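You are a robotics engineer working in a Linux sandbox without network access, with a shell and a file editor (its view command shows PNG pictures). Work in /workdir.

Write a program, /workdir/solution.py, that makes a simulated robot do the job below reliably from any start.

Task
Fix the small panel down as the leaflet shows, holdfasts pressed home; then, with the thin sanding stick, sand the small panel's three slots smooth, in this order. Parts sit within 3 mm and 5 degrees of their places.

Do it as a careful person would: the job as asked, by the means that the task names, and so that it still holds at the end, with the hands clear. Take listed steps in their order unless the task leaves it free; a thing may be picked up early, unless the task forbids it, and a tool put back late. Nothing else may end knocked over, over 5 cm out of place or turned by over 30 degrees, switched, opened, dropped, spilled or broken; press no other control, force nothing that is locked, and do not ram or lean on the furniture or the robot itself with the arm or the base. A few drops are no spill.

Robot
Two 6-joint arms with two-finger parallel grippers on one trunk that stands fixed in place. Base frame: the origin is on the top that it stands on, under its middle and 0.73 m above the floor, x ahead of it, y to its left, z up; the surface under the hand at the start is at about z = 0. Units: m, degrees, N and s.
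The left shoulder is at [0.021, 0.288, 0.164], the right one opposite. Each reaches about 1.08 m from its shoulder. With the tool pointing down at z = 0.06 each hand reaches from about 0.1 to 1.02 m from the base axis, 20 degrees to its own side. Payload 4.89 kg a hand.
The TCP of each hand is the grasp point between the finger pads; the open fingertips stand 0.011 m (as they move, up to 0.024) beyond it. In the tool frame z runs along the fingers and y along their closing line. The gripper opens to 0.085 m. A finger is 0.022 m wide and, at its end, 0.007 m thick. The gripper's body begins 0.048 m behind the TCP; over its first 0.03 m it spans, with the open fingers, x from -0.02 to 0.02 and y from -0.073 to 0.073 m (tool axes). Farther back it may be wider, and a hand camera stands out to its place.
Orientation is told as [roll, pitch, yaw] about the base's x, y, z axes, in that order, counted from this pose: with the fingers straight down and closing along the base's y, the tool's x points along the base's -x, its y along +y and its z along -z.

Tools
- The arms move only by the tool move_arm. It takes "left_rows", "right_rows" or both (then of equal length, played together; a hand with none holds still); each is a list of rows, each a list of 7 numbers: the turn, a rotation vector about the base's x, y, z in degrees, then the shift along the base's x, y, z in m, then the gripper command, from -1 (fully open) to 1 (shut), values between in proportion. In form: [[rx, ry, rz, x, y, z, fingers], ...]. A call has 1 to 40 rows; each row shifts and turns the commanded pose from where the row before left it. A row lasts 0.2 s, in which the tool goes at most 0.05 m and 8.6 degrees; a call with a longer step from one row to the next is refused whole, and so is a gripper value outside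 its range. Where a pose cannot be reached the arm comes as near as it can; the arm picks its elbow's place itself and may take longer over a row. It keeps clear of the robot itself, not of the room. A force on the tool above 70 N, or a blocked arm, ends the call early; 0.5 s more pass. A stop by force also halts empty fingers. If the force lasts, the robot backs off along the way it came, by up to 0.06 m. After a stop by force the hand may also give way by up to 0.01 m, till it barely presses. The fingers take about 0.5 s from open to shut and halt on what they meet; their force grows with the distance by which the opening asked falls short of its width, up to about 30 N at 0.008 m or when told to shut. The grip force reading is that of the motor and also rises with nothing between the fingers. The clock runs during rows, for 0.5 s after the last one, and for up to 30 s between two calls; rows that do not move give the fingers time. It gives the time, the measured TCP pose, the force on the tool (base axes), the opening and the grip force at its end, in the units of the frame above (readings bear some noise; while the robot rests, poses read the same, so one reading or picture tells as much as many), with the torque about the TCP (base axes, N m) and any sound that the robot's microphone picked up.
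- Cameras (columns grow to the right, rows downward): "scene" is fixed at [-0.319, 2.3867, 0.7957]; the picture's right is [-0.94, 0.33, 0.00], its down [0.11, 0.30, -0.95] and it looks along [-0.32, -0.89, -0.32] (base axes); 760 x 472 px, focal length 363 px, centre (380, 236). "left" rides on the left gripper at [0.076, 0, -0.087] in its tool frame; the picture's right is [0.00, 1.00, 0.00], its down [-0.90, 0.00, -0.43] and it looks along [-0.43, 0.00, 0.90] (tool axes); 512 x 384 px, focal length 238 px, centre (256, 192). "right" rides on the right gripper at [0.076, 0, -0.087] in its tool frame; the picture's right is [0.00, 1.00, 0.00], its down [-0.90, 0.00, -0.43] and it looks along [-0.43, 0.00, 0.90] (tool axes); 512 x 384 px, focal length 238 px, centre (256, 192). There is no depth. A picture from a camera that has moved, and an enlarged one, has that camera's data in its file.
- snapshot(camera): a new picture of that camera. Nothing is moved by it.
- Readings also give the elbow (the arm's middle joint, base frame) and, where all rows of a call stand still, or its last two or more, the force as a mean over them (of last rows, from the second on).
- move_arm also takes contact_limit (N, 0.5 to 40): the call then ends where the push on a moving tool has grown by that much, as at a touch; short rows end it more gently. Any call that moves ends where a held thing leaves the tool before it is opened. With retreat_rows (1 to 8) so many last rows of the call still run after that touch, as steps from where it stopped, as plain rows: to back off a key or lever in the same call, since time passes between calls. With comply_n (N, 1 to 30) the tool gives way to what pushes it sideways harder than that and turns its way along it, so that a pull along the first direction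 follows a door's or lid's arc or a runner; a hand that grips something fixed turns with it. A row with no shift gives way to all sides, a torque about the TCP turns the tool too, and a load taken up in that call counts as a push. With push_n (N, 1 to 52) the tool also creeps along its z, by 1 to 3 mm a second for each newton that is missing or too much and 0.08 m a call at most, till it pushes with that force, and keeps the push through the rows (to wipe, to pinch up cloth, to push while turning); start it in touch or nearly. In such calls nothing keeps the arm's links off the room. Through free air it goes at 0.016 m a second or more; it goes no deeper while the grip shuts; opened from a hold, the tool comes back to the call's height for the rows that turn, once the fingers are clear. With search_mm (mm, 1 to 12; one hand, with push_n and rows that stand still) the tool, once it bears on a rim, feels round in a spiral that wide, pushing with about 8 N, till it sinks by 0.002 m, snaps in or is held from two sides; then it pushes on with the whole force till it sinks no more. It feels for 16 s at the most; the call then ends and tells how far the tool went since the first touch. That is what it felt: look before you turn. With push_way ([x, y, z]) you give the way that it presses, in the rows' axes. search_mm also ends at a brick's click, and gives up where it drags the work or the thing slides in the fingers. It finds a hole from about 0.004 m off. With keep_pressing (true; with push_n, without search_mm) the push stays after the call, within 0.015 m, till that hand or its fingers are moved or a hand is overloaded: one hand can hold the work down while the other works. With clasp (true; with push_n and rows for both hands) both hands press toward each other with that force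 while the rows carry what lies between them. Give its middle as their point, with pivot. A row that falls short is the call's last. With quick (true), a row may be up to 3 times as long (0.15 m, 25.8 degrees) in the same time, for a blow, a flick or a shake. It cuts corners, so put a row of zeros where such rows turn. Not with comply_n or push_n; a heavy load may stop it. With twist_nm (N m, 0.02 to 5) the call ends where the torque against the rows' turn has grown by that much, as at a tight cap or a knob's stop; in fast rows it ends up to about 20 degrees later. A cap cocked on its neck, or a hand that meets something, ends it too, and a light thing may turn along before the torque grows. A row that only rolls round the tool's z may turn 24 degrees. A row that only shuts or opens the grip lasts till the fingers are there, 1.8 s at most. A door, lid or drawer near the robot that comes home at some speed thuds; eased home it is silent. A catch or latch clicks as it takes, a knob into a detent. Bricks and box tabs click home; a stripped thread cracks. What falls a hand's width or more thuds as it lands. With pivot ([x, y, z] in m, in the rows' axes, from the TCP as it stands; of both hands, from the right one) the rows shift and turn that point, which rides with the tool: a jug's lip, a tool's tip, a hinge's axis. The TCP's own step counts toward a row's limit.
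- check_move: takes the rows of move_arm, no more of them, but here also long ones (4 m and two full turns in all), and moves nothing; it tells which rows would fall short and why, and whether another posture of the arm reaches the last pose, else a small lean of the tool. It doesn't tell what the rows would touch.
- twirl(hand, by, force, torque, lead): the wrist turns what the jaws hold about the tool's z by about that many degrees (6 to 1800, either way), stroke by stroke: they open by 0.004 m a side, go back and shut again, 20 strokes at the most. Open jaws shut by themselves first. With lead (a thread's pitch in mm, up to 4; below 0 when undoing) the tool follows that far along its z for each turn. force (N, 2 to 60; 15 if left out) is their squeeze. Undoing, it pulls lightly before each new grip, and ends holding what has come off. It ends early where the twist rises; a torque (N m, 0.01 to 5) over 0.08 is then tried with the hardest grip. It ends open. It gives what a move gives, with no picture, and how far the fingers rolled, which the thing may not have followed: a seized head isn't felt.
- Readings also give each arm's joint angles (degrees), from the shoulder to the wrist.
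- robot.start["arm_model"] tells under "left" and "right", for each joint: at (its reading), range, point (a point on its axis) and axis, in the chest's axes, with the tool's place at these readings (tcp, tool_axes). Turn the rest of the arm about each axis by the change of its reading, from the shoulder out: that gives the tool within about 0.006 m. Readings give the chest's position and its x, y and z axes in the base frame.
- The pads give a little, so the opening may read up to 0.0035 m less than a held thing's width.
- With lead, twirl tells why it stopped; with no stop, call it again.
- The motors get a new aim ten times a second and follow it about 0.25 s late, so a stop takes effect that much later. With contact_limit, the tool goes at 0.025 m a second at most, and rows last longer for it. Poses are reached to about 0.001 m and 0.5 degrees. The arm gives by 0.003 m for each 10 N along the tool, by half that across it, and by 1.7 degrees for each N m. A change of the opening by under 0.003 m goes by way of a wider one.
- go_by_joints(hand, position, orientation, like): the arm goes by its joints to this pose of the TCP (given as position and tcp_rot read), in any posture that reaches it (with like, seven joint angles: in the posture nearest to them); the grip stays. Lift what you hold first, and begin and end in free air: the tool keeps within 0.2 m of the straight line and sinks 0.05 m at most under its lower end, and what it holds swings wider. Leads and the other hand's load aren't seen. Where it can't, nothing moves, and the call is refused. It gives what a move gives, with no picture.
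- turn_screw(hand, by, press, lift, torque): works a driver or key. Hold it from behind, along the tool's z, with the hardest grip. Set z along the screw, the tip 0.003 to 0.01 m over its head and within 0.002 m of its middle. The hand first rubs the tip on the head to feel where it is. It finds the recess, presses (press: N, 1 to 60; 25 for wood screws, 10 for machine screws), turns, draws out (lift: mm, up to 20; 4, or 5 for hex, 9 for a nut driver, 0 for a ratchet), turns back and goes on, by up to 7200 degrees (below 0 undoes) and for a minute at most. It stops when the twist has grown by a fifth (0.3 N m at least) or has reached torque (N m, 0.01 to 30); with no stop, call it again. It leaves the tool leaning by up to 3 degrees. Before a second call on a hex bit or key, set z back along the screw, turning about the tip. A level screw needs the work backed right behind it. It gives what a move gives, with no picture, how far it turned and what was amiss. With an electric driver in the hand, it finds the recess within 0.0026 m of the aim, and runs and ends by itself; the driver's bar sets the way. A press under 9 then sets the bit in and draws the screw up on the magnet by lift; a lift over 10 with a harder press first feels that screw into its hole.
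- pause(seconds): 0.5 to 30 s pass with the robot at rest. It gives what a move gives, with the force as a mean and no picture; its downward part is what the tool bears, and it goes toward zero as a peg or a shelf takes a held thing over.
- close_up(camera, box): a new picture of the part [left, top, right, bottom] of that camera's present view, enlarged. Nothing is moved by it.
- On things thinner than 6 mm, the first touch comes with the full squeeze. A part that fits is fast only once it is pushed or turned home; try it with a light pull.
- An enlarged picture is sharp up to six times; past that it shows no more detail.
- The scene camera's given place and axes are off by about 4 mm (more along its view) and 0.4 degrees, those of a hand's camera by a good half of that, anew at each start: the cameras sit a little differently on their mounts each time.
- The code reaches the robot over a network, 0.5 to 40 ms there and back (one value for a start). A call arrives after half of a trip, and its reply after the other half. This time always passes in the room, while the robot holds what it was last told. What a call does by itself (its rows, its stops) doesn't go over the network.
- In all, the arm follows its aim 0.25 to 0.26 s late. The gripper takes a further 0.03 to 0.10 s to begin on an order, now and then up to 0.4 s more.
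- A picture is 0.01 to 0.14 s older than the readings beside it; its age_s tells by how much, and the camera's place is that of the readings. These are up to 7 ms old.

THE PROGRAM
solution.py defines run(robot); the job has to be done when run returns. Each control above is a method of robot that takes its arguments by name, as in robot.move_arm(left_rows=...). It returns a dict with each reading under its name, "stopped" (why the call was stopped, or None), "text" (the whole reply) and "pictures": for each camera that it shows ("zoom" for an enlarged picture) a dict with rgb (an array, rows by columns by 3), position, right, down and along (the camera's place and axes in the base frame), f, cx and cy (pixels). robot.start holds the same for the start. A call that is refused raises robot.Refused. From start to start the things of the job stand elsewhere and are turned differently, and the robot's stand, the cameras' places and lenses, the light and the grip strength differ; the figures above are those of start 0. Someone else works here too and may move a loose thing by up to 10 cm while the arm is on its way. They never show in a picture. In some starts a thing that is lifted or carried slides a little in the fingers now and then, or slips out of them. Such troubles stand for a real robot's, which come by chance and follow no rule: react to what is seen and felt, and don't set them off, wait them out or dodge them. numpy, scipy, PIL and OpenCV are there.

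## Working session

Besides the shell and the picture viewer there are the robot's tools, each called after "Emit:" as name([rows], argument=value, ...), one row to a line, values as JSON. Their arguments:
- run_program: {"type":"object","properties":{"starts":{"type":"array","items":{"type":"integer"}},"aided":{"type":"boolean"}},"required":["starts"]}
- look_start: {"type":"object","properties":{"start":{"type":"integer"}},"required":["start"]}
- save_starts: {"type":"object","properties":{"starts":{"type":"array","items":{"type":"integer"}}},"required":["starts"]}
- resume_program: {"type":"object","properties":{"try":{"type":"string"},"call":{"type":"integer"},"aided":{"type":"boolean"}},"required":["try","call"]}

Start 0 reads:
clock: 0.0
left_position: [0.5435, 0.1392, 0.2536]
left_tcp_rot: [0.0, 0.0, 0.0]
left_contact_force: [0.3, -0.3, 0.6]
left_wrist_torque: [-0.03, 0.02, 0.04]
left_grip_width: 0.085
left_finger_force: 0.0
left_joint angles: [16.3, 8.3, 0.0, 94.9, 103.1, 90.0, 16.3]
left_elbow: [0.1197, 0.3951, 0.587]
right_position: [0.5322, -0.3806, 0.2566]
right_tcp_rot: [0.0, 0.0, 0.0]
right_contact_force: [-0.5, -0.3, -0.4]
right_wrist_torque: [0.0, 0.03, 0.0]
right_grip_width: 0.0851
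right_finger_force: 0.0
right_joint angles: [-11.7, -3.7, 0.0, 106.9, 103.2, 90.0, -11.7]
right_elbow: [0.0366, -0.4083, 0.587]
chest position: [-0.0001, 0.0001, 0.164]
chest axes: [[1.0, 0.0, 0.0], [0.0, 1.0, 0.0], [0.0, 0.0, 1.0]]
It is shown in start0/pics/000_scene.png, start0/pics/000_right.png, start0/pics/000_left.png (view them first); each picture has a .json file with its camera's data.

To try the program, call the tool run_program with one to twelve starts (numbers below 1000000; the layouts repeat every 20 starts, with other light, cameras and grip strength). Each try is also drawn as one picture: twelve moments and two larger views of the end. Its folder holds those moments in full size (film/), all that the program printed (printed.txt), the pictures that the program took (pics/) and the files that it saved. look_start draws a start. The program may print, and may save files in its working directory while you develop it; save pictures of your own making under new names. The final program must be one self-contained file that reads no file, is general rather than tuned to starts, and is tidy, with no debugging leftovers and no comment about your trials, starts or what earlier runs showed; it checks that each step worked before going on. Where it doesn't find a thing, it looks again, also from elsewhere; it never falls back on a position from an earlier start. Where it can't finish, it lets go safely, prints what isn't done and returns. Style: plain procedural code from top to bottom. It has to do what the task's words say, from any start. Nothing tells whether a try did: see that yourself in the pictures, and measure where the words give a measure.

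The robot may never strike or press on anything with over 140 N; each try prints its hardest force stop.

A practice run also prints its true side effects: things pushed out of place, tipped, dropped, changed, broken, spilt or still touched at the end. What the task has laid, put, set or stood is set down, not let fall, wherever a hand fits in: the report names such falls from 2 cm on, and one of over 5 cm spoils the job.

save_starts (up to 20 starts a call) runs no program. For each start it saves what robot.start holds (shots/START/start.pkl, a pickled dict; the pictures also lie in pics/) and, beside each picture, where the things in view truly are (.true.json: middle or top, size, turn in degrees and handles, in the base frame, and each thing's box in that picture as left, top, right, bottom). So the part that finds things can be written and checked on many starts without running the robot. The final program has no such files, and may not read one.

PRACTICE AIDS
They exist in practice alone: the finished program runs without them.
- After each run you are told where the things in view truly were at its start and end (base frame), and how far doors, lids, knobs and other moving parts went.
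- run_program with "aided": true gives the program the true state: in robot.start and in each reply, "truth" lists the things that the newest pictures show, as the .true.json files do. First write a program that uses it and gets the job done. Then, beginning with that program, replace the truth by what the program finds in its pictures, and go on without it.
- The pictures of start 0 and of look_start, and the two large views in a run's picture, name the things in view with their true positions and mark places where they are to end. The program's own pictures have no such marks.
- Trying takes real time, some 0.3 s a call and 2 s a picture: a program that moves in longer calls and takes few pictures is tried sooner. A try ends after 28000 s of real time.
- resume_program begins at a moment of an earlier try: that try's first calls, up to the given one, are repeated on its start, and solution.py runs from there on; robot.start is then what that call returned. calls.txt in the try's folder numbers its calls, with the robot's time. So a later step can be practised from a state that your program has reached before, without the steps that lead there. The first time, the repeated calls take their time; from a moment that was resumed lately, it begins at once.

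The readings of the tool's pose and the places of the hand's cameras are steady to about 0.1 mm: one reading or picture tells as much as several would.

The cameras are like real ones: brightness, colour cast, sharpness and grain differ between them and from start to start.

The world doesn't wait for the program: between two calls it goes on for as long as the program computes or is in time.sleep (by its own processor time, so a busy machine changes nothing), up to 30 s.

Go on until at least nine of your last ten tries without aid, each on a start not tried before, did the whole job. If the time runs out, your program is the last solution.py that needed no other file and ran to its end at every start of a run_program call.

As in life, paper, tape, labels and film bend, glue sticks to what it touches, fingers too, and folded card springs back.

```bash
cd /workdir; ls -laR . | head -60; cat start0/pics/*.json
```

```text
.:
total 16
drwxr-xr-x  4 agent agent 4096 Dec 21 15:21 .
drwxr-xr-x 22 root  root  4096 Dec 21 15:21 ..
drwxr-xr-x  2 agent agent 4096 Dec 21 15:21 pics
drwxr-xr-x  3 agent agent 4096 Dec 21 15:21 start0

./pics:
total 8
drwxr-xr-x 2 agent agent 4096 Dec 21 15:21 .
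drwxr-xr-x 4 agent agent 4096 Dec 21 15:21 ..

./start0:
total 12
drwxr-xr-x 3 agent agent 4096 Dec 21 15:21 .
drwxr-xr-x 4 agent agent 4096 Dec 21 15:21 ..
drwxr-xr-x 2 agent agent 4096 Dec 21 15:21 pics

./start0/pics:
total 1164
drwxr-xr-x 2 agent agent   4096 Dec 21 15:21 .
drwxr-xr-x 3 agent agent   4096 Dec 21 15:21 ..
-rw-r--r-- 1 agent agent    195 Jan  1  1970 000_left.json
-rw-r--r-- 1 agent agent 264853 Jan  1  1970 000_left.png
-rw-r--r-- 1 agent agent    196 Jan  1  1970 000_right.json
-rw-r--r-- 1 agent agent 242904 Jan  1  1970 000_right.png
-rw-r--r-- 1 agent agent    197 Jan  1  1970 000_scene.json
-rw-r--r-- 1 agent agent 659137 Jan  1  1970 000_scene.png
{"position": [0.4683, 0.1388, 0.3403], "right": [0.0007, 1.0, -0.0006], "down": [0.9024, -0.0004, 0.431], "along": [0.431, -0.0009, -0.9024], "f": 237.9, "cx": 256.0, "cy": 192.0, "age_s": 0.039}{"position": [0.4575, -0.3795, 0.3436], "right": [0.0006, 1.0, -0.0002], "down": [0.9024, -0.0004, 0.431], "along": [0.431, -0.0004, -0.9024], "f": 237.9, "cx": 256.0, "cy": 192.0, "age_s": 0.033}{"position": [-0.319, 2.3867, 0.7957], "right": [-0.9423, 0.3347, 0.0], "down": [0.107, 0.3013, -0.9475], "along": [-0.3171, -0.8928, -0.3198], "f": 363.4, "cx": 380.0, "cy": 236.0, "age_s": 0.018}
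```

View /workdir/start0/pics/000_scene.png

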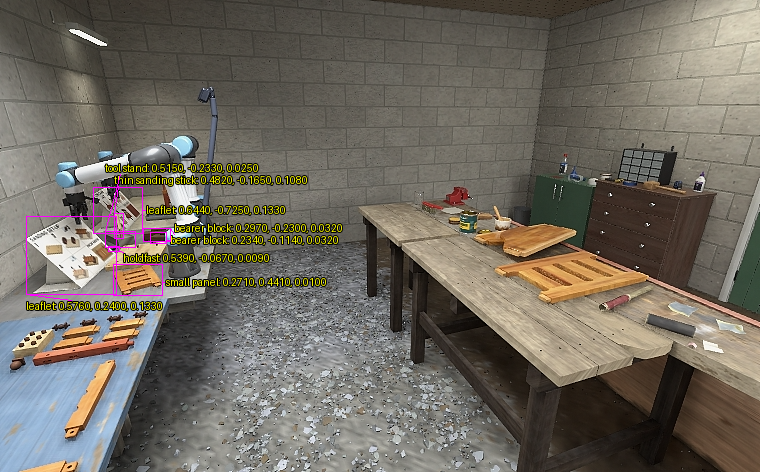

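View /workdir/start0/pics/000_right.png

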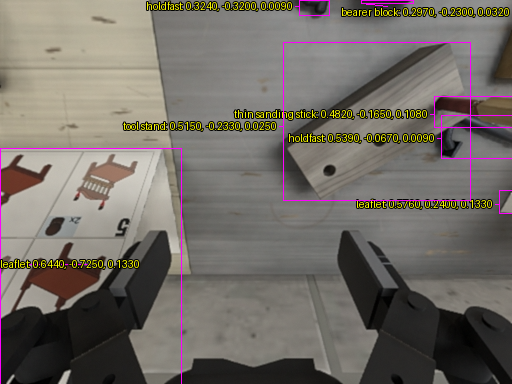

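View /workdir/start0/pics/000_left.png

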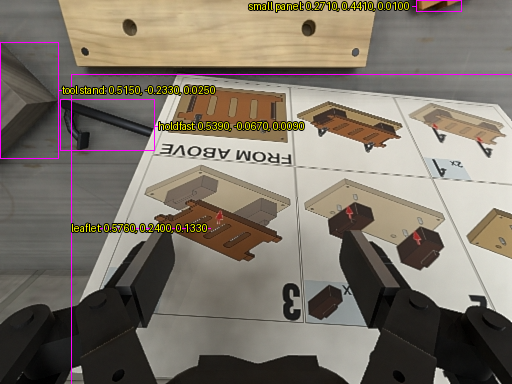

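Emit:
save_starts(starts=[0,1,2,3,4,5,6,7,8,9,10,11,12,13,14,15,16,17,18,19])

```text
shots/0: start.pkl, pics/000_scene.true.json, pics/000_right.true.json, pics/000_left.true.json
shots/1: start.pkl, pics/000_scene.true.json, pics/000_right.true.json, pics/000_left.true.json
shots/2: start.pkl, pics/000_scene.true.json, pics/000_right.true.json, pics/000_left.true.json
shots/3: start.pkl, pics/000_scene.true.json, pics/000_right.true.json, pics/000_left.true.json
shots/4: start.pkl, pics/000_scene.true.json, pics/000_right.true.json, pics/000_left.true.json
shots/5: start.pkl, pics/000_scene.true.json, pics/000_right.true.json, pics/000_left.true.json
shots/6: start.pkl, pics/000_scene.true.json, pics/000_right.true.json, pics/000_left.true.json
shots/7: start.pkl, pics/000_scene.true.json, pics/000_right.true.json, pics/000_left.true.json
shots/8: start.pkl, pics/000_scene.true.json, pics/000_right.true.json, pics/000_left.true.json
shots/9: start.pkl, pics/000_scene.true.json, pics/000_right.true.json, pics/000_left.true.json
shots/10: start.pkl, pics/000_scene.true.json, pics/000_right.true.json, pics/000_left.true.json
shots/11: start.pkl, pics/000_scene.true.json, pics/000_right.true.json, pics/000_left.true.json
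shots/12: start.pkl, pics/000_scene.true.json, pics/000_right.true.json, pics/000_left.true.json
shots/13: start.pkl, pics/000_scene.true.json, pics/000_right.true.json, pics/000_left.true.json
shots/14: start.pkl, pics/000_scene.true.json, pics/000_right.true.json, pics/000_left.true.json
shots/15: start.pkl, pics/000_scene.true.json, pics/000_right.true.json, pics/000_left.true.json
shots/16: start.pkl, pics/000_scene.true.json, pics/000_right.true.json, pics/000_left.true.json
shots/17: start.pkl, pics/000_scene.true.json, pics/000_right.true.json, pics/000_left.true.json
shots/18: start.pkl, pics/000_scene.true.json, pics/000_right.true.json, pics/000_left.true.json
shots/19: start.pkl, pics/000_scene.true.json, pics/000_right.true.json, pics/000_left.true.json
```

```bash
cd /workdir; ls -R shots | head -40; nproc; free -g; python3 -c "import cv2, scipy, numpy; print(cv2.__version__, scipy.__version__, numpy.__version__)"; pip list 2>/dev/null
```

```text
shots:
0
1
10
11
12
13
14
15
16
17
18
19
2
3
4
5
6
7
8
9

shots/0:
pics
start.pkl

shots/0/pics:
000_left.json
000_left.png
000_left.true.json
000_right.json
000_right.png
000_right.true.json
000_scene.json
000_scene.png
000_scene.true.json

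shots/1:
pics
start.pkl
2
               total        used        free      shared  buff/cache   available
Mem:               3           0           3           0           0           3
Swap:              0           0           0
4.12.0 1.16.1 2.3.5
```

```bash
cd /workdir; cat shots/0/pics/000_scene.true.json; echo; cat shots/0/pics/000_left.true.json; echo; python3 -c "
import pickle
d=pickle.load(open('shots/0/start.pkl','rb'))
for k,v in d.items():
    if k!='pictures': print(k,':',v)
for k,v in d['pictures'].items(): print(k,{a:(b if a!='rgb' else b.shape) for a,b in v.items()})
"
```

```text
{"time_s": 0.0, "things": [{"name": "bearer block", "centre": [0.234, -0.114, 0.032], "size": [0.056, 0.16, 0.064], "yaw": -112.0, "tilt": 0, "foot_top_z": [0.0, 0.064], "box": [150, 232, 166, 243]}, {"name": "bearer block", "centre": [0.297, -0.23, 0.032], "size": [0.056, 0.16, 0.064], "yaw": -91.0, "tilt": 0, "foot_top_z": [0.0, 0.064], "box": [143, 228, 170, 241]}, {"name": "small panel", "centre": [0.271, 0.441, 0.01], "size": [0.318, 0.161, 0.02], "yaw": -68.0, "tilt": 0, "foot_top_z": [0.0, 0.02], "box": [113, 264, 162, 295]}, {"name": "holdfast", "centre": [0.539, -0.067, 0.009], "size": [0.02, 0.06, 0.123], "yaw": 161.0, "tilt": 90, "foot_top_z": [-0.004, 0.022], "box": [108, 246, 119, 251]}, {"name": "holdfast", "centre": [0.324, -0.32, 0.009], "size": [0.02, 0.06, 0.123], "yaw": -99.0, "tilt": 90, "foot_top_z": [-0.004, 0.022]}, {"name": "thin sanding stick", "centre": [0.482, -0.165, 0.108], "size": [0.2, 0.018, 0.015], "yaw": -132.0, "tilt": 90, "foot_top_z": [0.008, 0.208], "box": [114, 213, 123, 238]}, {"name": "leaflet", "centre": [0.576, 0.24, 0.133], "size": [0.42, 0.193, 0.265], "yaw": -95.0, "tilt": 0, "foot_top_z": [0.0, 0.265], "box": [26, 216, 116, 294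]}, {"name": "tool stand", "centre": [0.515, -0.233, 0.025], "size": [0.2, 0.09, 0.05], "yaw": -55.0, "tilt": 0, "foot_top_z": [0.0, 0.05], "box": [105, 231, 135, 247]}, {"name": "leaflet", "centre": [0.644, -0.725, 0.133], "size": [0.42, 0.193, 0.265], "yaw": -90.0, "tilt": 0, "foot_top_z": [0.0, 0.265], "box": [93, 187, 142, 233]}]}
{"time_s": 0.0, "things": [{"name": "bearer block", "centre": [0.234, -0.114, 0.032], "size": [0.056, 0.16, 0.064], "yaw": -112.0, "tilt": 0, "foot_top_z": [0.0, 0.064]}, {"name": "bearer block", "centre": [0.297, -0.23, 0.032], "size": [0.056, 0.16, 0.064], "yaw": -91.0, "tilt": 0, "foot_top_z": [0.0, 0.064]}, {"name": "small panel", "centre": [0.271, 0.441, 0.01], "size": [0.318, 0.161, 0.02], "yaw": -68.0, "tilt": 0, "foot_top_z": [0.0, 0.02], "box": [416, 0, 461, 11]}, {"name": "holdfast", "centre": [0.539, -0.067, 0.009], "size": [0.02, 0.06, 0.123], "yaw": 161.0, "tilt": 90, "foot_top_z": [-0.004, 0.022], "box": [60, 99, 154, 150]}, {"name": "holdfast", "centre": [0.324, -0.32, 0.009], "size": [0.02, 0.06, 0.123], "yaw": -99.0, "tilt": 90, "foot_top_z": [-0.004, 0.022]}, {"name": "thin sanding stick", "centre": [0.482, -0.165, 0.108], "size": [0.2, 0.018, 0.015], "yaw": -132.0, "tilt": 90, "foot_top_z": [0.008, 0.208]}, {"name": "leaflet", "centre": [0.576, 0.24, 0.133], "size": [0.42, 0.193, 0.265], "yaw": -95.0, "tilt": 0, "foot_top_z": [0.0, 0.265], "box": [71, 74, 512, 384]}, {"name": "tool stand", "centre": [0.515, -0.233, 0.025], "size": [0.2, 0.09, 0.05], "yaw": -55.0, "tilt": 0, "foot_top_z": [0.0, 0.05], "box": [0, 42, 58, 158]}, {"name": "leaflet", "centre": [0.644, -0.725, 0.133], "size": [0.42, 0.193, 0.265], "yaw": -90.0, "tilt": 0, "foot_top_z": [0.0, 0.265]}]}
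stopped : None
text : clock: 0.0
left_position: [0.5435, 0.1392, 0.2536]
left_tcp_rot: [0.0, 0.0, 0.0]
left_contact_force: [0.3, -0.3, 0.6]
left_wrist_torque: [-0.03, 0.02, 0.04]
left_grip_width: 0.085
left_finger_force: 0.0
left_joint angles: [16.3, 8.3, 0.0, 94.9, 103.1, 90.0, 16.3]
left_elbow: [0.1197, 0.3951, 0.587]
right_position: [0.5322, -0.3806, 0.2566]
right_tcp_rot: [0.0, 0.0, 0.0]
right_contact_force: [-0.5, -0.3, -0.4]
right_wrist_torque: [0.0, 0.03, 0.0]
right_grip_width: 0.0851
right_finger_force: 0.0
right_joint angles: [-11.7, -3.7, 0.0, 106.9, 103.2, 90.0, -11.7]
right_elbow: [0.0366, -0.4083, 0.587]
chest position: [-0.0001, 0.0001, 0.164]
chest axes: [[1.0, 0.0, 0.0], [0.0, 1.0, 0.0], [0.0, 0.0, 1.0]]
clock : 0.0
left_position : [0.5435, 0.1392, 0.2536]
left_tcp_rot : [0.0, 0.0, 0.0]
left_contact_force : [0.3, -0.3, 0.6]
left_wrist_torque : [-0.03, 0.02, 0.04]
left_grip_width : 0.085
left_finger_force : 0.0
left_joint angles : [16.3, 8.3, 0.0, 94.9, 103.1, 90.0, 16.3]
left_elbow : [0.1197, 0.3951, 0.587]
right_position : [0.5322, -0.3806, 0.2566]
right_tcp_rot : [0.0, 0.0, 0.0]
right_contact_force : [-0.5, -0.3, -0.4]
right_wrist_torque : [0.0, 0.03, 0.0]
right_grip_width : 0.0851
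right_finger_force : 0.0
right_joint angles : [-11.7, -3.7, 0.0, 106.9, 103.2, 90.0, -11.7]
right_elbow : [0.0366, -0.4083, 0.587]
chest position : [-0.0001, 0.0001, 0.164]
chest axes : [[1.0, 0.0, 0.0], [0.0, 1.0, 0.0], [0.0, 0.0, 1.0]]
arm_model : {'left': {'at': [16.28, 8.26, 0.0, 94.85, 103.11, 90.0, 16.27], 'range': [[-170.0, 170.0], [-95.0, 112.0], [0.0, 0.0], [2.0, 164.0], [-66.0, 273.0], [-170.0, 170.0], [-175.0, 175.0]], 'point': [[0.06, 0.42, 0.0], [0.0213, 0.2875, 0.0], [0.0213, 0.2875, 0.0], [0.1166, 0.3962, 0.4206], [0.4831, 0.2892, 0.3317], [0.4475, 0.1673, 0.3317], [0.5435, 0.1392, 0.2317]], 'axis': [[0.0, 0.0, -1.0], [0.2803, 0.9599, 0.0], [0.0, 0.0, 0.0], [0.2803, 0.9599, 0.0], [-0.2803, -0.9599, 0.0], [0.9599, -0.2803, 0.0], [0.0, 0.0001, 1.0]], 'slides': [False, False, False, False, False, False, False], 'tcp': [0.5435, 0.1392, 0.0897], 'tool_axes': [[-1.0, 0.0, 0.0], [0.0, 1.0, -0.0001], [0.0, -0.0001, -1.0]]}, 'right': {'at': [-11.66, -3.67, 0.0, 106.85, 103.19, 90.0, -11.66], 'range': [[-170.0, 170.0], [-95.0, 112.0], [0.0, 0.0], [2.0, 164.0], [-66.0, 273.0], [-170.0, 170.0], [-175.0, 175.0]], 'point': [[0.06, -0.42, 0.0], [0.0879, -0.2848, 0.0], [0.0879, -0.2848, 0.0], [0.0348, -0.4077, 0.4242], [0.4086, -0.4848, 0.3347], [0.4343, -0.3604, 0.3347], [0.5322, -0.3806, 0.2347]], 'axis': [[0.0, 0.0, 1.0], [0.2021, 0.9794, 0.0], [0.0, 0.0, 0.0], [0.2021, 0.9794, 0.0], [-0.2021, -0.9794, 0.0], [-0.9794, 0.2021, 0.0], [0.0, 0.0, -1.0]], 'slides': [False, False, False, False, False, False, False], 'tcp': [0.5322, -0.3806, 0.0927], 'tool_axes': [[-1.0, 0.0, 0.0], [0.0, 1.0, 0.0], [0.0, 0.0, -1.0]]}}
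scene {'position': array([-0.319 ,  2.3867,  0.7957]), 'right': array([-0.9423,  0.3347,  0.    ]), 'down': array([ 0.107 ,  0.3013, -0.9475]), 'along': array([-0.3171, -0.8928, -0.3198]), 'f': 363.4, 'cx': 380.0, 'cy': 236.0, 'age_s': 0.018, 'rgb': (472, 760, 3)}
right {'position': array([ 0.4575, -0.3795,  0.3436]), 'right': array([ 6.e-04,  1.e+00, -2.e-04]), 'down': array([ 9.024e-01, -4.000e-04,  4.310e-01]), 'along': array([ 4.310e-01, -4.000e-04, -9.024e-01]), 'f': 237.9, 'cx': 256.0, 'cy': 192.0, 'age_s': 0.033, 'rgb': (384, 512, 3)}
left {'position': array([0.4683, 0.1388, 0.3403]), 'right': array([ 7.e-04,  1.e+00, -6.e-04]), 'down': array([ 9.024e-01, -4.000e-04,  4.310e-01]), 'along': array([ 4.310e-01, -9.000e-04, -9.024e-01]), 'f': 237.9, 'cx': 256.0, 'cy': 192.0, 'age_s': 0.039, 'rgb': (384, 512, 3)}
```

```bash
cd /workdir; python3 -c "
import json,pickle
for s in range(20):
    seen={}
    d=pickle.load(open(f'shots/{s}/start.pkl','rb'))
    print('==',s,d['left_position'],d['right_position'],d['pictures']['scene']['position'],d['chest position'])
    for c in ['scene','left','right']:
        t=json.load(open(f'shots/{s}/pics/000_{c}.true.json'))
        t=t if isinstance(t,list) else t.get('things',t)
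        for o in t:
            o=dict(o); o.pop('box',None)
            k=json.dumps(o)
            if k not in seen: seen[k]=1; print('  ',k)
" | head -80
```

```text
== 0 [0.5435, 0.1392, 0.2536] [0.5322, -0.3806, 0.2566] [-0.319   2.3867  0.7957] [-0.0001, 0.0001, 0.164]
   {"name": "bearer block", "centre": [0.234, -0.114, 0.032], "size": [0.056, 0.16, 0.064], "yaw": -112.0, "tilt": 0, "foot_top_z": [0.0, 0.064]}
   {"name": "bearer block", "centre": [0.297, -0.23, 0.032], "size": [0.056, 0.16, 0.064], "yaw": -91.0, "tilt": 0, "foot_top_z": [0.0, 0.064]}
   {"name": "small panel", "centre": [0.271, 0.441, 0.01], "size": [0.318, 0.161, 0.02], "yaw": -68.0, "tilt": 0, "foot_top_z": [0.0, 0.02]}
   {"name": "holdfast", "centre": [0.539, -0.067, 0.009], "size": [0.02, 0.06, 0.123], "yaw": 161.0, "tilt": 90, "foot_top_z": [-0.004, 0.022]}
   {"name": "holdfast", "centre": [0.324, -0.32, 0.009], "size": [0.02, 0.06, 0.123], "yaw": -99.0, "tilt": 90, "foot_top_z": [-0.004, 0.022]}
   {"name": "thin sanding stick", "centre": [0.482, -0.165, 0.108], "size": [0.2, 0.018, 0.015], "yaw": -132.0, "tilt": 90, "foot_top_z": [0.008, 0.208]}
   {"name": "leaflet", "centre": [0.576, 0.24, 0.133], "size": [0.42, 0.193, 0.265], "yaw": -95.0, "tilt": 0, "foot_top_z": [0.0, 0.265]}
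   {"name": "tool stand", "centre": [0.515, -0.233, 0.025], "size": [0.2, 0.09, 0.05], "yaw": -55.0, "tilt": 0, "foot_top_z": [0.0, 0.05]}
   {"name": "leaflet", "centre": [0.644, -0.725, 0.133], "size": [0.42, 0.193, 0.265], "yaw": -90.0, "tilt": 0, "foot_top_z": [0.0, 0.265]}
== 1 [0.5291, 0.186, 0.3179] [0.4984, -0.2576, 0.2646] [-0.4048 -1.354   0.9944] [0.0001, -0.0001, 0.1641]
   {"name": "bearer block", "centre": [0.241, -0.136, 0.032], "size": [0.056, 0.16, 0.064], "yaw": 98.0, "tilt": 0, "foot_top_z": [0.0, 0.064]}
   {"name": "bearer block", "centre": [0.281, -0.227, 0.032], "size": [0.056, 0.16, 0.064], "yaw": -93.0, "tilt": 0, "foot_top_z": [0.0, 0.064]}
   {"name": "small panel", "centre": [0.283, 0.454, 0.01], "size": [0.318, 0.161, 0.02], "yaw": 125.0, "tilt": 0, "foot_top_z": [0.0, 0.02]}
   {"name": "holdfast", "centre": [0.496, 0.004, 0.009], "size": [0.02, 0.06, 0.123], "yaw": -149.0, "tilt": 90, "foot_top_z": [-0.004, 0.022]}
   {"name": "holdfast", "centre": [0.312, -0.355, 0.009], "size": [0.02, 0.06, 0.123], "yaw": 17.0, "tilt": 90, "foot_top_z": [-0.004, 0.022]}
   {"name": "thin sanding stick", "centre": [0.493, -0.142, 0.108], "size": [0.2, 0.018, 0.015], "yaw": 82.0, "tilt": 90, "foot_top_z": [0.008, 0.208]}
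   {"name": "tool stand", "centre": [0.504, -0.218, 0.025], "size": [0.2, 0.09, 0.05], "yaw": -72.0, "tilt": 0, "foot_top_z": [0.0, 0.05]}
   {"name": "leaflet", "centre": [0.664, 0.137, 0.133], "size": [0.42, 0.193, 0.265], "yaw": -90.0, "tilt": 0, "foot_top_z": [0.0, 0.265]}
== 2 [0.5551, 0.0807, 0.3408] [0.6383, -0.3818, 0.3346] [-0.323  -1.5148  0.5206] [-0.0, -0.0002, 0.1639]
   {"name": "bearer block", "centre": [0.267, -0.115, 0.032], "size": [0.056, 0.16, 0.064], "yaw": -92.0, "tilt": 0, "foot_top_z": [0.0, 0.064]}
   {"name": "bearer block", "centre": [0.142, -0.259, 0.032], "size": [0.056, 0.16, 0.064], "yaw": 112.0, "tilt": 0, "foot_top_z": [0.0, 0.064]}
   {"name": "small panel", "centre": [0.3, 0.469, 0.01], "size": [0.318, 0.161, 0.02], "yaw": 84.0, "tilt": 0, "foot_top_z": [0.0, 0.02]}
   {"name": "holdfast", "centre": [0.473, -0.366, 0.009], "size": [0.02, 0.06, 0.123], "yaw": 50.0, "tilt": 90, "foot_top_z": [-0.004, 0.022]}
   {"name": "holdfast", "centre": [0.576, -0.288, 0.009], "size": [0.02, 0.06, 0.123], "yaw": -150.0, "tilt": 90, "foot_top_z": [-0.004, 0.022]}
   {"name": "thin sanding stick", "centre": [0.475, -0.152, 0.108], "size": [0.2, 0.018, 0.015], "yaw": -131.0, "tilt": 90, "foot_top_z": [0.008, 0.208]}
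   {"name": "leaflet", "centre": [0.579, 0.191, 0.133], "size": [0.42, 0.193, 0.265], "yaw": -83.0, "tilt": 0, "foot_top_z": [0.0, 0.265]}
   {"name": "tool stand", "centre": [0.49, -0.226, 0.025], "size": [0.2, 0.09, 0.05], "yaw": -70.0, "tilt": 0, "foot_top_z": [0.0, 0.05]}
   {"name": "leaflet", "centre": [0.644, -0.725, 0.133], "size": [0.42, 0.193, 0.265], "yaw": -90.0, "tilt": 0, "foot_top_z": [0.0, 0.265]}
== 3 [0.5461, 0.129, 0.3156] [0.602, -0.5277, 0.3261] [-1.9454  3.2989  1.367 ] [0.0, -0.0002, 0.1639]
   {"name": "bearer block", "centre": [0.222, -0.11, 0.032], "size": [0.056, 0.16, 0.064], "yaw": -84.0, "tilt": 0, "foot_top_z": [0.0, 0.064]}
   {"name": "bearer block", "centre": [0.117, -0.264, 0.032], "size": [0.056, 0.16, 0.064], "yaw": 104.0, "tilt": 0, "foot_top_z": [0.0, 0.064]}
   {"name": "small panel", "centre": [0.296, 0.461, 0.01], "size": [0.318, 0.161, 0.02], "yaw": -38.0, "tilt": 0, "foot_top_z": [0.0, 0.02]}
   {"name": "holdfast", "centre": [0.531, -0.392, 0.009], "size": [0.02, 0.06, 0.123], "yaw": 88.0, "tilt": 90, "foot_top_z": [-0.004, 0.022]}
   {"name": "thin sanding stick", "centre": [0.511, -0.108, 0.108], "size": [0.2, 0.018, 0.015], "yaw": 56.0, "tilt": 90, "foot_top_z": [0.008, 0.208]}
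   {"name": "leaflet", "centre": [0.654, 0.162, 0.133], "size": [0.42, 0.193, 0.265], "yaw": -85.0, "tilt": 0, "foot_top_z": [0.0, 0.265]}
   {"name": "leaflet", "centre": [0.644, -0.725, 0.133], "size": [0.42, 0.193, 0.265], "yaw": -90.0, "tilt": 0, "foot_top_z": [0.0, 0.265]}
   {"name": "tool stand", "centre": [0.487, -0.18, 0.025], "size": [0.2, 0.09, 0.05], "yaw": -99.0, "tilt": 0, "foot_top_z": [0.0, 0.05]}
== 4 [0.5601, -0.0325, 0.3266] [0.3293, -0.7559, 0.3081] [-2.2241  3.6633  1.5308] [0.0001, 0.0, 0.1641]
   {"name": "bearer block", "centre": [0.169, -0.223, 0.032], "size": [0.056, 0.16, 0.064], "yaw": 87.0, "tilt": 0, "foot_top_z": [0.0, 0.064]}
   {"name": "bearer block", "centre": [0.24, -0.318, 0.032], "size": [0.056, 0.16, 0.064], "yaw": -94.0, "tilt": 0, "foot_top_z": [0.0, 0.064]}
   {"name": "small panel", "centre": [0.299, 0.369, 0.01], "size": [0.318, 0.161, 0.02], "yaw": -12.0, "tilt": 0, "foot_top_z": [0.0, 0.02]}
   {"name": "holdfast", "centre": [0.38, -0.146, 0.034], "size": [0.02, 0.06, 0.123], "yaw": 10.0, "tilt": 90, "foot_top_z": [0.021, 0.047]}
   {"name": "holdfast", "centre": [0.376, -0.432, 0.009], "size": [0.02, 0.06, 0.123], "yaw": 5.0, "tilt": 90, "foot_top_z": [-0.004, 0.022]}
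   {"name": "thin sanding stick", "centre": [0.556, -0.254, 0.108], "size": [0.2, 0.018, 0.015], "yaw": 38.0, "tilt": 90, "foot_top_z": [0.008, 0.208]}
   {"name": "leaflet", "centre": [0.65, 0.027, 0.133], "size": [0.42, 0.193, 0.265], "yaw": -86.0, "tilt": 0, "foot_top_z": [0.0, 0.265]}
   {"name": "leaflet", "centre": [0.644, -0.825, 0.133], "size": [0.42, 0.193, 0.265], "yaw": -90.0, "tilt": 0, "foot_top_z": [0.0, 0.265]}
   {"name": "tool stand", "centre": [0.511, -0.316, 0.025], "size": [0.2, 0.09, 0.05], "yaw": -117.0, "tilt": 0, "foot_top_z": [0.0, 0.05]}
== 5 [0.539, 0.156, 0.3177] [0.634, -0.2883, 0.2539] [-0.2622 -1.4465  0.5864] [0.0, -0.0001, 0.164]
   {"name": "bearer block", "centre": [0.281, -0.125, 0.032], "size": [0.056, 0.16, 0.064], "yaw": -92.0, "tilt": 0, "foot_top_z": [0.0, 0.064]}
   {"name": "bearer block", "centre": [0.173, -0.287, 0.032], "size": [0.056, 0.16, 0.064], "yaw": 54.0, "tilt": 0, "foot_top_z": [0.0, 0.064]}
   {"name": "small panel", "centre": [0.439, 0.471, 0.01], "size": [0.318, 0.161, 0.02], "yaw": 83.0, "tilt": 0, "foot_top_z": [0.0, 0.02]}
   {"name": "holdfast", "centre": [0.507, 0.069, 0.009], "size": [0.02, 0.06, 0.123], "yaw": 164.0, "tilt": 90, "foot_top_z": [-0.004, 0.022]}
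   {"name": "holdfast", "centre": [0.568, -0.309, 0.009], "size": [0.02, 0.06, 0.123], "yaw": 6.0, "tilt": 90, "foot_top_z": [-0.004, 0.022]}
   {"name": "thin sanding stick", "centre": [0.458, -0.148, 0.108], "size": [0.2, 0.018, 0.015], "yaw": 65.0, "tilt": 90, "foot_top_z": [0.008, 0.208]}
   {"name": "leaflet", "centre": [0.63, 0.058, 0.133], "size": [0.42, 0.193, 0.265], "yaw": -86.0, "tilt": 0, "foot_top_z": [0.0, 0.265]}
   {"name": "tool stand", "centre": [0.446, -0.224, 0.025], "size": [0.2, 0.09, 0.05], "yaw": -90.0, "tilt": 0, "foot_top_z": [0.0, 0.05]}
== 6 [0.5611, 0.0008, 0.3063] [0.4342, -0.4687, 0.2566] [-0.4458 -1.5513  0.8382] [-0.0001, -0.0, 0.164]
   {"name": "bearer block", "centre": [0.14, -0.205, 0.032], "size": [0.056, 0.16, 0.064], "yaw": -124.0, "tilt": 0, "foot_top_z": [0.0, 0.064]}
   {"name": "bearer block", "centre": [0.268, -0.431, 0.032], "size": [0.056, 0.16, 0.064], "yaw": -60.0, "tilt": 0, "foot_top_z": [0.0, 0.064]}
   {"name": "small panel", "centre": [0.384, 0.376, 0.01], "size": [0.318, 0.161, 0.02], "yaw": 110.0, "tilt": 0, "foot_top_z": [0.0, 0.02]}
   {"name": "holdfast", "centre": [0.627, -0.196, 0.009], "size": [0.02, 0.06, 0.123], "yaw": -167.0, "tilt": 90, "foot_top_z": [-0.004, 0.022]}
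   {"name": "holdfast", "centre": [0.388, -0.436, 0.009], "size": [0.02, 0.06, 0.123], "yaw": 130.0, "tilt": 90, "foot_top_z": [-0.004, 0.022]}
   {"name": "thin sanding stick", "centre": [0.467, -0.233, 0.108], "size": [0.2, 0.018, 0.015], "yaw": -94.0, "tilt": 90, "foot_top_z": [0.008, 0.208]}
   {"name": "leaflet", "centre": [0.652, 0.122, 0.133], "size": [0.42, 0.193, 0.265], "yaw": -94.0, "tilt": 0, "foot_top_z": [0.0, 0.265]}
   {"name": "tool stand", "centre": [0.455, -0.308, 0.025], "size": [0.2, 0.09, 0.05], "yaw": -90.0, "tilt": 0, "foot_top_z": [0.0, 0.05]}
   {"name": "leaflet", "centre": [0.644, -0.825, 0.133], "size": [0.42, 0.193, 0.265], "yaw": -90.0, "tilt": 0, "foot_top_z": [0.0, 0.265]}
== 7 [0.5418, 0.1463, 0.3152] [0.5828, -0.2482, 0.2842] [-0.4044 -1.4909  0.707 ] [0.0, -0.0, 0.1642]
   {"name": "bearer block", "centre": [0.29, -0.38, 0.032], "size": [0.056, 0.16, 0.064], "yaw": 80.0, "tilt": 0, "foot_top_z": [0.0, 0.064]}
   {"name": "small panel", "centre": [0.333, 0.469, 0.01], "size": [0.318, 0.161, 0.02], "yaw": -47.0, "tilt": 0, "foot_top_z": [0.0, 0.02]}
   {"name": "holdfast", "centre": [0.432, 0.083, 0.034], "size": [0.02, 0.06, 0.123], "yaw": 120.0, "tilt": 90, "foot_top_z": [0.021, 0.047]}
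   {"name": "holdfast", "centre": [0.601, -0.209, 0.009], "size": [0.02, 0.06, 0.123], "yaw": -10.0, "tilt": 90, "foot_top_z": [-0.004, 0.022]}
   {"name": "thin sanding stick", "centre": [0.453, -0.107, 0.108], "size": [0.2, 0.018, 0.015], "yaw": 67.0, "tilt": 90, "foot_top_z": [0.008, 0.208]}
   {"name": "leaflet", "centre": [0.675, 0.179, 0.133], "size": [0.42, 0.193, 0.265], "yaw": -91.0, "tilt": 0, "foot_top_z": [0.0, 0.265]}
   {"name": "tool stand", "centre": [0.444, -0.182, 0.025], "size": [0.2, 0.09, 0.05], "yaw": -88.0, "tilt": 0, "foot_top_z": [0.0, 0.05]}
== 8 [0.5451, 0.1331, 0.265] [0.5179, -0.4034, 0.2817] [-0.8891  2.4809  0.6252] [-0.0001, -0.0, 0.1641]
   {"name": "bearer block", "centre": [0.189, -0.087, 0.032], "size": [0.056, 0.16, 0.064], "yaw": 35.0, "tilt": 0, "foot_top_z": [0.0, 0.064]}
   {"name": "small panel", "centre": [0.293, 0.386, 0.01], "size": [0.318, 0.161, 0.02], "yaw": -8.0, "tilt": 0, "foot_top_z": [0.0, 0.02]}
   {"name": "holdfast", "centre": [0.577, -0.15, 0.009], "size": [0.02, 0.06, 0.123], "yaw": 21.0, "tilt": 90, "foot_top_z": [-0.004, 0.022]}
   {"name": "holdfast", "centre": [0.4, -0.13, 0.009], "size": [0.02, 0.06, 0.123], "yaw": 84.0, "tilt": 90, "foot_top_z": [-0.004, 0.022]}Traceback (most recent call last):
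  File "<string>", line 13, in <module>
    if k not in seen: seen[k]=1; print('  ',k)
                                 ~~~~~^^^^^^^^
BrokenPipeError: [Errno 32] Broken pipe
```

```bash
cd /workdir; cat > mont.py <<'E'
import sys
from PIL import Image
def mont(files,out,cols,w=None):
    ims=[Image.open(f).convert('RGB') if isinstance(f,str) else Image.fromarray(f) for f in files]
    if w: ims=[i.resize((w,int(i.height*w/i.width)),Image.LANCZOS) for i in ims]
    W=max(i.width for i in ims);H=max(i.height for i in ims)
    rows=(len(ims)+cols-1)//cols
    M=Image.new('RGB',(W*cols,H*rows))
    for k,i in enumerate(ims): M.paste(i,(k%cols*W,k//cols*H))
    M.save(out)
if __name__=='__main__':
    mont(sys.argv[4:],sys.argv[1],int(sys.argv[2]),int(sys.argv[3]) or None)
E
mkdir -p v; python3 mont.py v/a.png 4 0 $(for i in 1 2 3 4 5 6 7 8 9 10 11 12; do echo shots/$i/pics/000_left.png; done)
python3 mont.py v/b.png 3 0 $(for i in 1 2 3 4 5 6 ; do echo shots/$i/pics/000_scene.png; done)
python3 -c "
import json,pickle
for s in range(8,20):
    seen={}
    d=pickle.load(open(f'shots/{s}/start.pkl','rb'))
    print('==',s,d['left_position'],d['right_position'],d['pictures']['scene']['position'])
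    for c in ['scene','left','right']:
        t=json.load(open(f'shots/{s}/pics/000_{c}.true.json'))['things']
        for o in t:
            k=str((o['name'],o['centre'],o['yaw'],o['tilt']))
            if k not in seen: seen[k]=1; print('  ',k)
"
```

```text
== 8 [0.5451, 0.1331, 0.265] [0.5179, -0.4034, 0.2817] [-0.8891  2.4809  0.6252]
   ('bearer block', [0.189, -0.087, 0.032], 35.0, 0)
   ('small panel', [0.293, 0.386, 0.01], -8.0, 0)
   ('holdfast', [0.577, -0.15, 0.009], 21.0, 90)
   ('holdfast', [0.4, -0.13, 0.009], 84.0, 90)
   ('thin sanding stick', [0.506, -0.178, 0.108], -9.0, 90)
   ('leaflet', [0.615, 0.236, 0.133], -87.0, 0)
   ('tool stand', [0.464, -0.241, 0.025], -115.0, 0)
   ('leaflet', [0.644, -0.725, 0.133], -90.0, 0)
== 9 [0.5599, -0.0329, 0.3261] [0.3576, -0.5059, 0.3287] [-0.5848 -1.618   0.6056]
   ('bearer block', [0.262, -0.27, 0.032], -88.0, 0)
   ('bearer block', [0.3, -0.457, 0.032], 114.0, 0)
   ('small panel', [0.261, 0.356, 0.01], 74.0, 0)
   ('holdfast', [0.576, -0.316, 0.009], -159.0, 90)
   ('holdfast', [0.464, -0.485, 0.009], -95.0, 90)
   ('thin sanding stick', [0.467, -0.233, 0.108], 65.0, 90)
   ('leaflet', [0.621, 0.034, 0.133], -99.0, 0)
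   ('tool stand', [0.455, -0.308, 0.025], -90.0, 0)
== 10 [0.5481, 0.1207, 0.3029] [0.6434, -0.4657, 0.2625] [-0.455  -1.5527  0.7168]
   ('bearer block', [0.219, -0.103, 0.032], -89.0, 0)
   ('bearer block', [0.261, -0.331, 0.032], 164.0, 0)
   ('small panel', [0.374, 0.492, 0.01], 71.0, 0)
   ('holdfast', [0.456, -0.41, 0.009], 158.0, 90)
   ('holdfast', [0.604, -0.216, 0.009], -134.0, 90)
   ('thin sanding stick', [0.454, -0.154, 0.108], 64.0, 90)
   ('leaflet', [0.663, 0.164, 0.133], -92.0, 0)
   ('leaflet', [0.644, -0.725, 0.133], -90.0, 0)
   ('tool stand', [0.441, -0.229, 0.025], -91.0, 0)
== 11 [0.3882, -0.0106, 0.3431] [0.3146, -0.7874, 0.3329] [-0.4952  2.0882  1.0376]
   ('bearer block', [0.312, -0.361, 0.032], -84.0, 0)
   ('bearer block', [0.356, -0.483, 0.032], -99.0, 0)
   ('small panel', [0.27, 0.248, 0.01], 173.0, 0)
   ('holdfast', [0.52, -0.128, 0.009], -38.0, 90)
   ('holdfast', [0.372, -0.309, 0.013], 95.0, 74)
   ('thin sanding stick', [0.517, -0.33, 0.108], 64.0, 90)
   ('leaflet', [0.675, -0.077, 0.133], -90.0, 0)
   ('leaflet', [0.644, -0.925, 0.133], -90.0, 0)
== 12 [0.4715, -0.0554, 0.2956] [0.4581, -0.4742, 0.2806] [-0.5124 -1.547   0.8183]
   ('bearer block', [0.086, -0.132, 0.032], -122.0, 0)
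   ('bearer block', [0.367, -0.322, 0.032], -170.0, 0)
   ('small panel', [0.326, 0.324, 0.01], -31.0, 0)
   ('holdfast', [0.228, -0.42, 0.009], -3.0, 90)
   ('holdfast', [0.396, -0.486, 0.009], -70.0, 90)
   ('thin sanding stick', [0.564, -0.23, 0.108], 52.0, 90)
   ('leaflet', [0.631, 0.106, 0.133], -86.0, 0)
   ('tool stand', [0.536, -0.3, 0.025], -103.0, 0)
   ('leaflet', [0.644, -0.825, 0.133], -90.0, 0)
== 13 [0.3849, -0.0502, 0.3407] [0.3424, -0.4932, 0.3219] [-0.81   -1.6576  0.5691]
   ('bearer block', [0.269, -0.283, 0.032], -97.0, 0)
   ('bearer block', [0.293, -0.373, 0.032], -87.0, 0)
   ('small panel', [0.348, 0.268, 0.01], 10.0, 0)
   ('holdfast', [0.32, -0.51, 0.009], 89.0, 90)
   ('holdfast', [0.559, -0.386, 0.009], 152.0, 90)
   ('thin sanding stick', [0.476, -0.277, 0.108], 58.0, 90)
   ('tool stand', [0.455, -0.35, 0.025], -97.0, 0)
   ('leaflet', [0.652, -0.028, 0.133], -90.0, 0)
== 14 [0.4675, 0.0821, 0.3579] [0.5562, -0.3441, 0.2678] [-1.6117  2.9832  1.1231]
   ('bearer block', [0.163, -0.148, 0.032], 83.0, 0)
   ('bearer block', [0.185, -0.249, 0.032], 75.0, 0)
   ('small panel', [0.313, 0.466, 0.01], 173.0, 0)
   ('holdfast', [0.563, -0.299, 0.009], 157.0, 90)
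   ('holdfast', [0.501, -0.014, 0.009], -15.0, 90)
   ('thin sanding stick', [0.457, -0.18, 0.108], 56.0, 90)
   ('tool stand', [0.434, -0.252, 0.025], -99.0, 0)
   ('leaflet', [0.661, 0.194, 0.133], -91.0, 0)
   ('leaflet', [0.644, -0.725, 0.133], -90.0, 0)
== 15 [0.5496, 0.1132, 0.3409] [0.4751, -0.2983, 0.3126] [-0.5931  2.7793  0.7567]
   ('bearer block', [0.292, -0.15, 0.032], -60.0, 0)
   ('small panel', [0.345, 0.464, 0.01], 156.0, 0)
   ('holdfast', [0.453, 0.073, 0.034], 73.0, 90)
   ('holdfast', [0.459, -0.403, 0.009], 68.0, 90)
   ('thin sanding stick', [0.522, -0.129, 0.108], 56.0, 90)
   ('leaflet', [0.663, 0.14, 0.133], -94.0, 0)
   ('tool stand', [0.498, -0.201, 0.025], -99.0, 0)
== 16 [0.647, 0.1018, 0.2734] [0.5244, -0.4171, 0.307] [-0.342  -1.4608  0.8791]
   ('bearer block', [0.205, -0.19, 0.032], -82.0, 0)
   ('bearer block', [0.278, -0.341, 0.032], 18.0, 0)
   ('small panel', [0.333, 0.407, 0.01], 105.0, 0)
   ('holdfast', [0.448, 0.001, 0.009], -127.0, 90)
   ('holdfast', [0.515, -0.389, 0.009], -88.0, 90)
   ('thin sanding stick', [0.403, -0.171, 0.108], 67.0, 90)
   ('leaflet', [0.622, 0.075, 0.133], -92.0, 0)
   ('tool stand', [0.394, -0.246, 0.025], -88.0, 0)
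   ('leaflet', [0.594, -0.775, 0.133], -90.0, 0)
== 17 [0.5224, 0.2049, 0.3519] [0.6446, -0.3609, 0.2885] [-0.9107  2.4965  0.6716]
   ('bearer block', [0.177, -0.119, 0.032], -87.0, 0)
   ('small panel', [0.349, 0.395, 0.01], 165.0, 0)
   ('holdfast', [0.5, -0.033, 0.009], -149.0, 90)
   ('holdfast', [0.639, -0.122, 0.009], 4.0, 90)
   ('thin sanding stick', [0.455, -0.163, 0.108], 64.0, 90)
   ('leaflet', [0.67, 0.195, 0.133], -89.0, 0)
   ('tool stand', [0.442, -0.238, 0.025], -91.0, 0)
   ('leaflet', [0.644, -0.725, 0.133], -90.0, 0)
== 18 [0.5477, 0.1224, 0.3109] [0.6535, -0.4096, 0.3122] [-1.498  -1.3052  0.8331]
   ('bearer block', [0.38, -0.114, 0.032], -90.0, 0)
   ('bearer block', [0.115, -0.199, 0.032], 35.0, 0)
   ('small panel', [0.343, 0.413, 0.01], -23.0, 0)
   ('holdfast', [0.323, -0.223, 0.009], 102.0, 90)
   ('holdfast', [0.568, -0.313, 0.009], 117.0, 90)
   ('thin sanding stick', [0.563, -0.122, 0.108], -51.0, 90)
   ('leaflet', [0.656, 0.241, 0.133], -89.0, 0)
   ('tool stand', [0.553, -0.197, 0.025], -89.0, 0)
   ('leaflet', [0.644, -0.725, 0.133], -90.0, 0)
== 19 [0.5542, 0.0881, 0.3024] [0.6533, -0.2822, 0.272] [-0.3021 -1.52    0.8953]
   ('bearer block', [0.258, -0.217, 0.032], -103.0, 0)
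   ('bearer block', [0.2, -0.34, 0.032], 63.0, 0)
   ('small panel', [0.314, 0.327, 0.01], -162.0, 0)
   ('holdfast', [0.521, 0.034, 0.009], 9.0, 90)
   ('holdfast', [0.375, -0.45, 0.009], -30.0, 90)
   ('thin sanding stick', [0.555, -0.229, 0.108], 61.0, 90)
   ('leaflet', [0.664, 0.037, 0.133], -90.0, 0)
   ('tool stand', [0.538, -0.303, 0.025], -94.0, 0)
```

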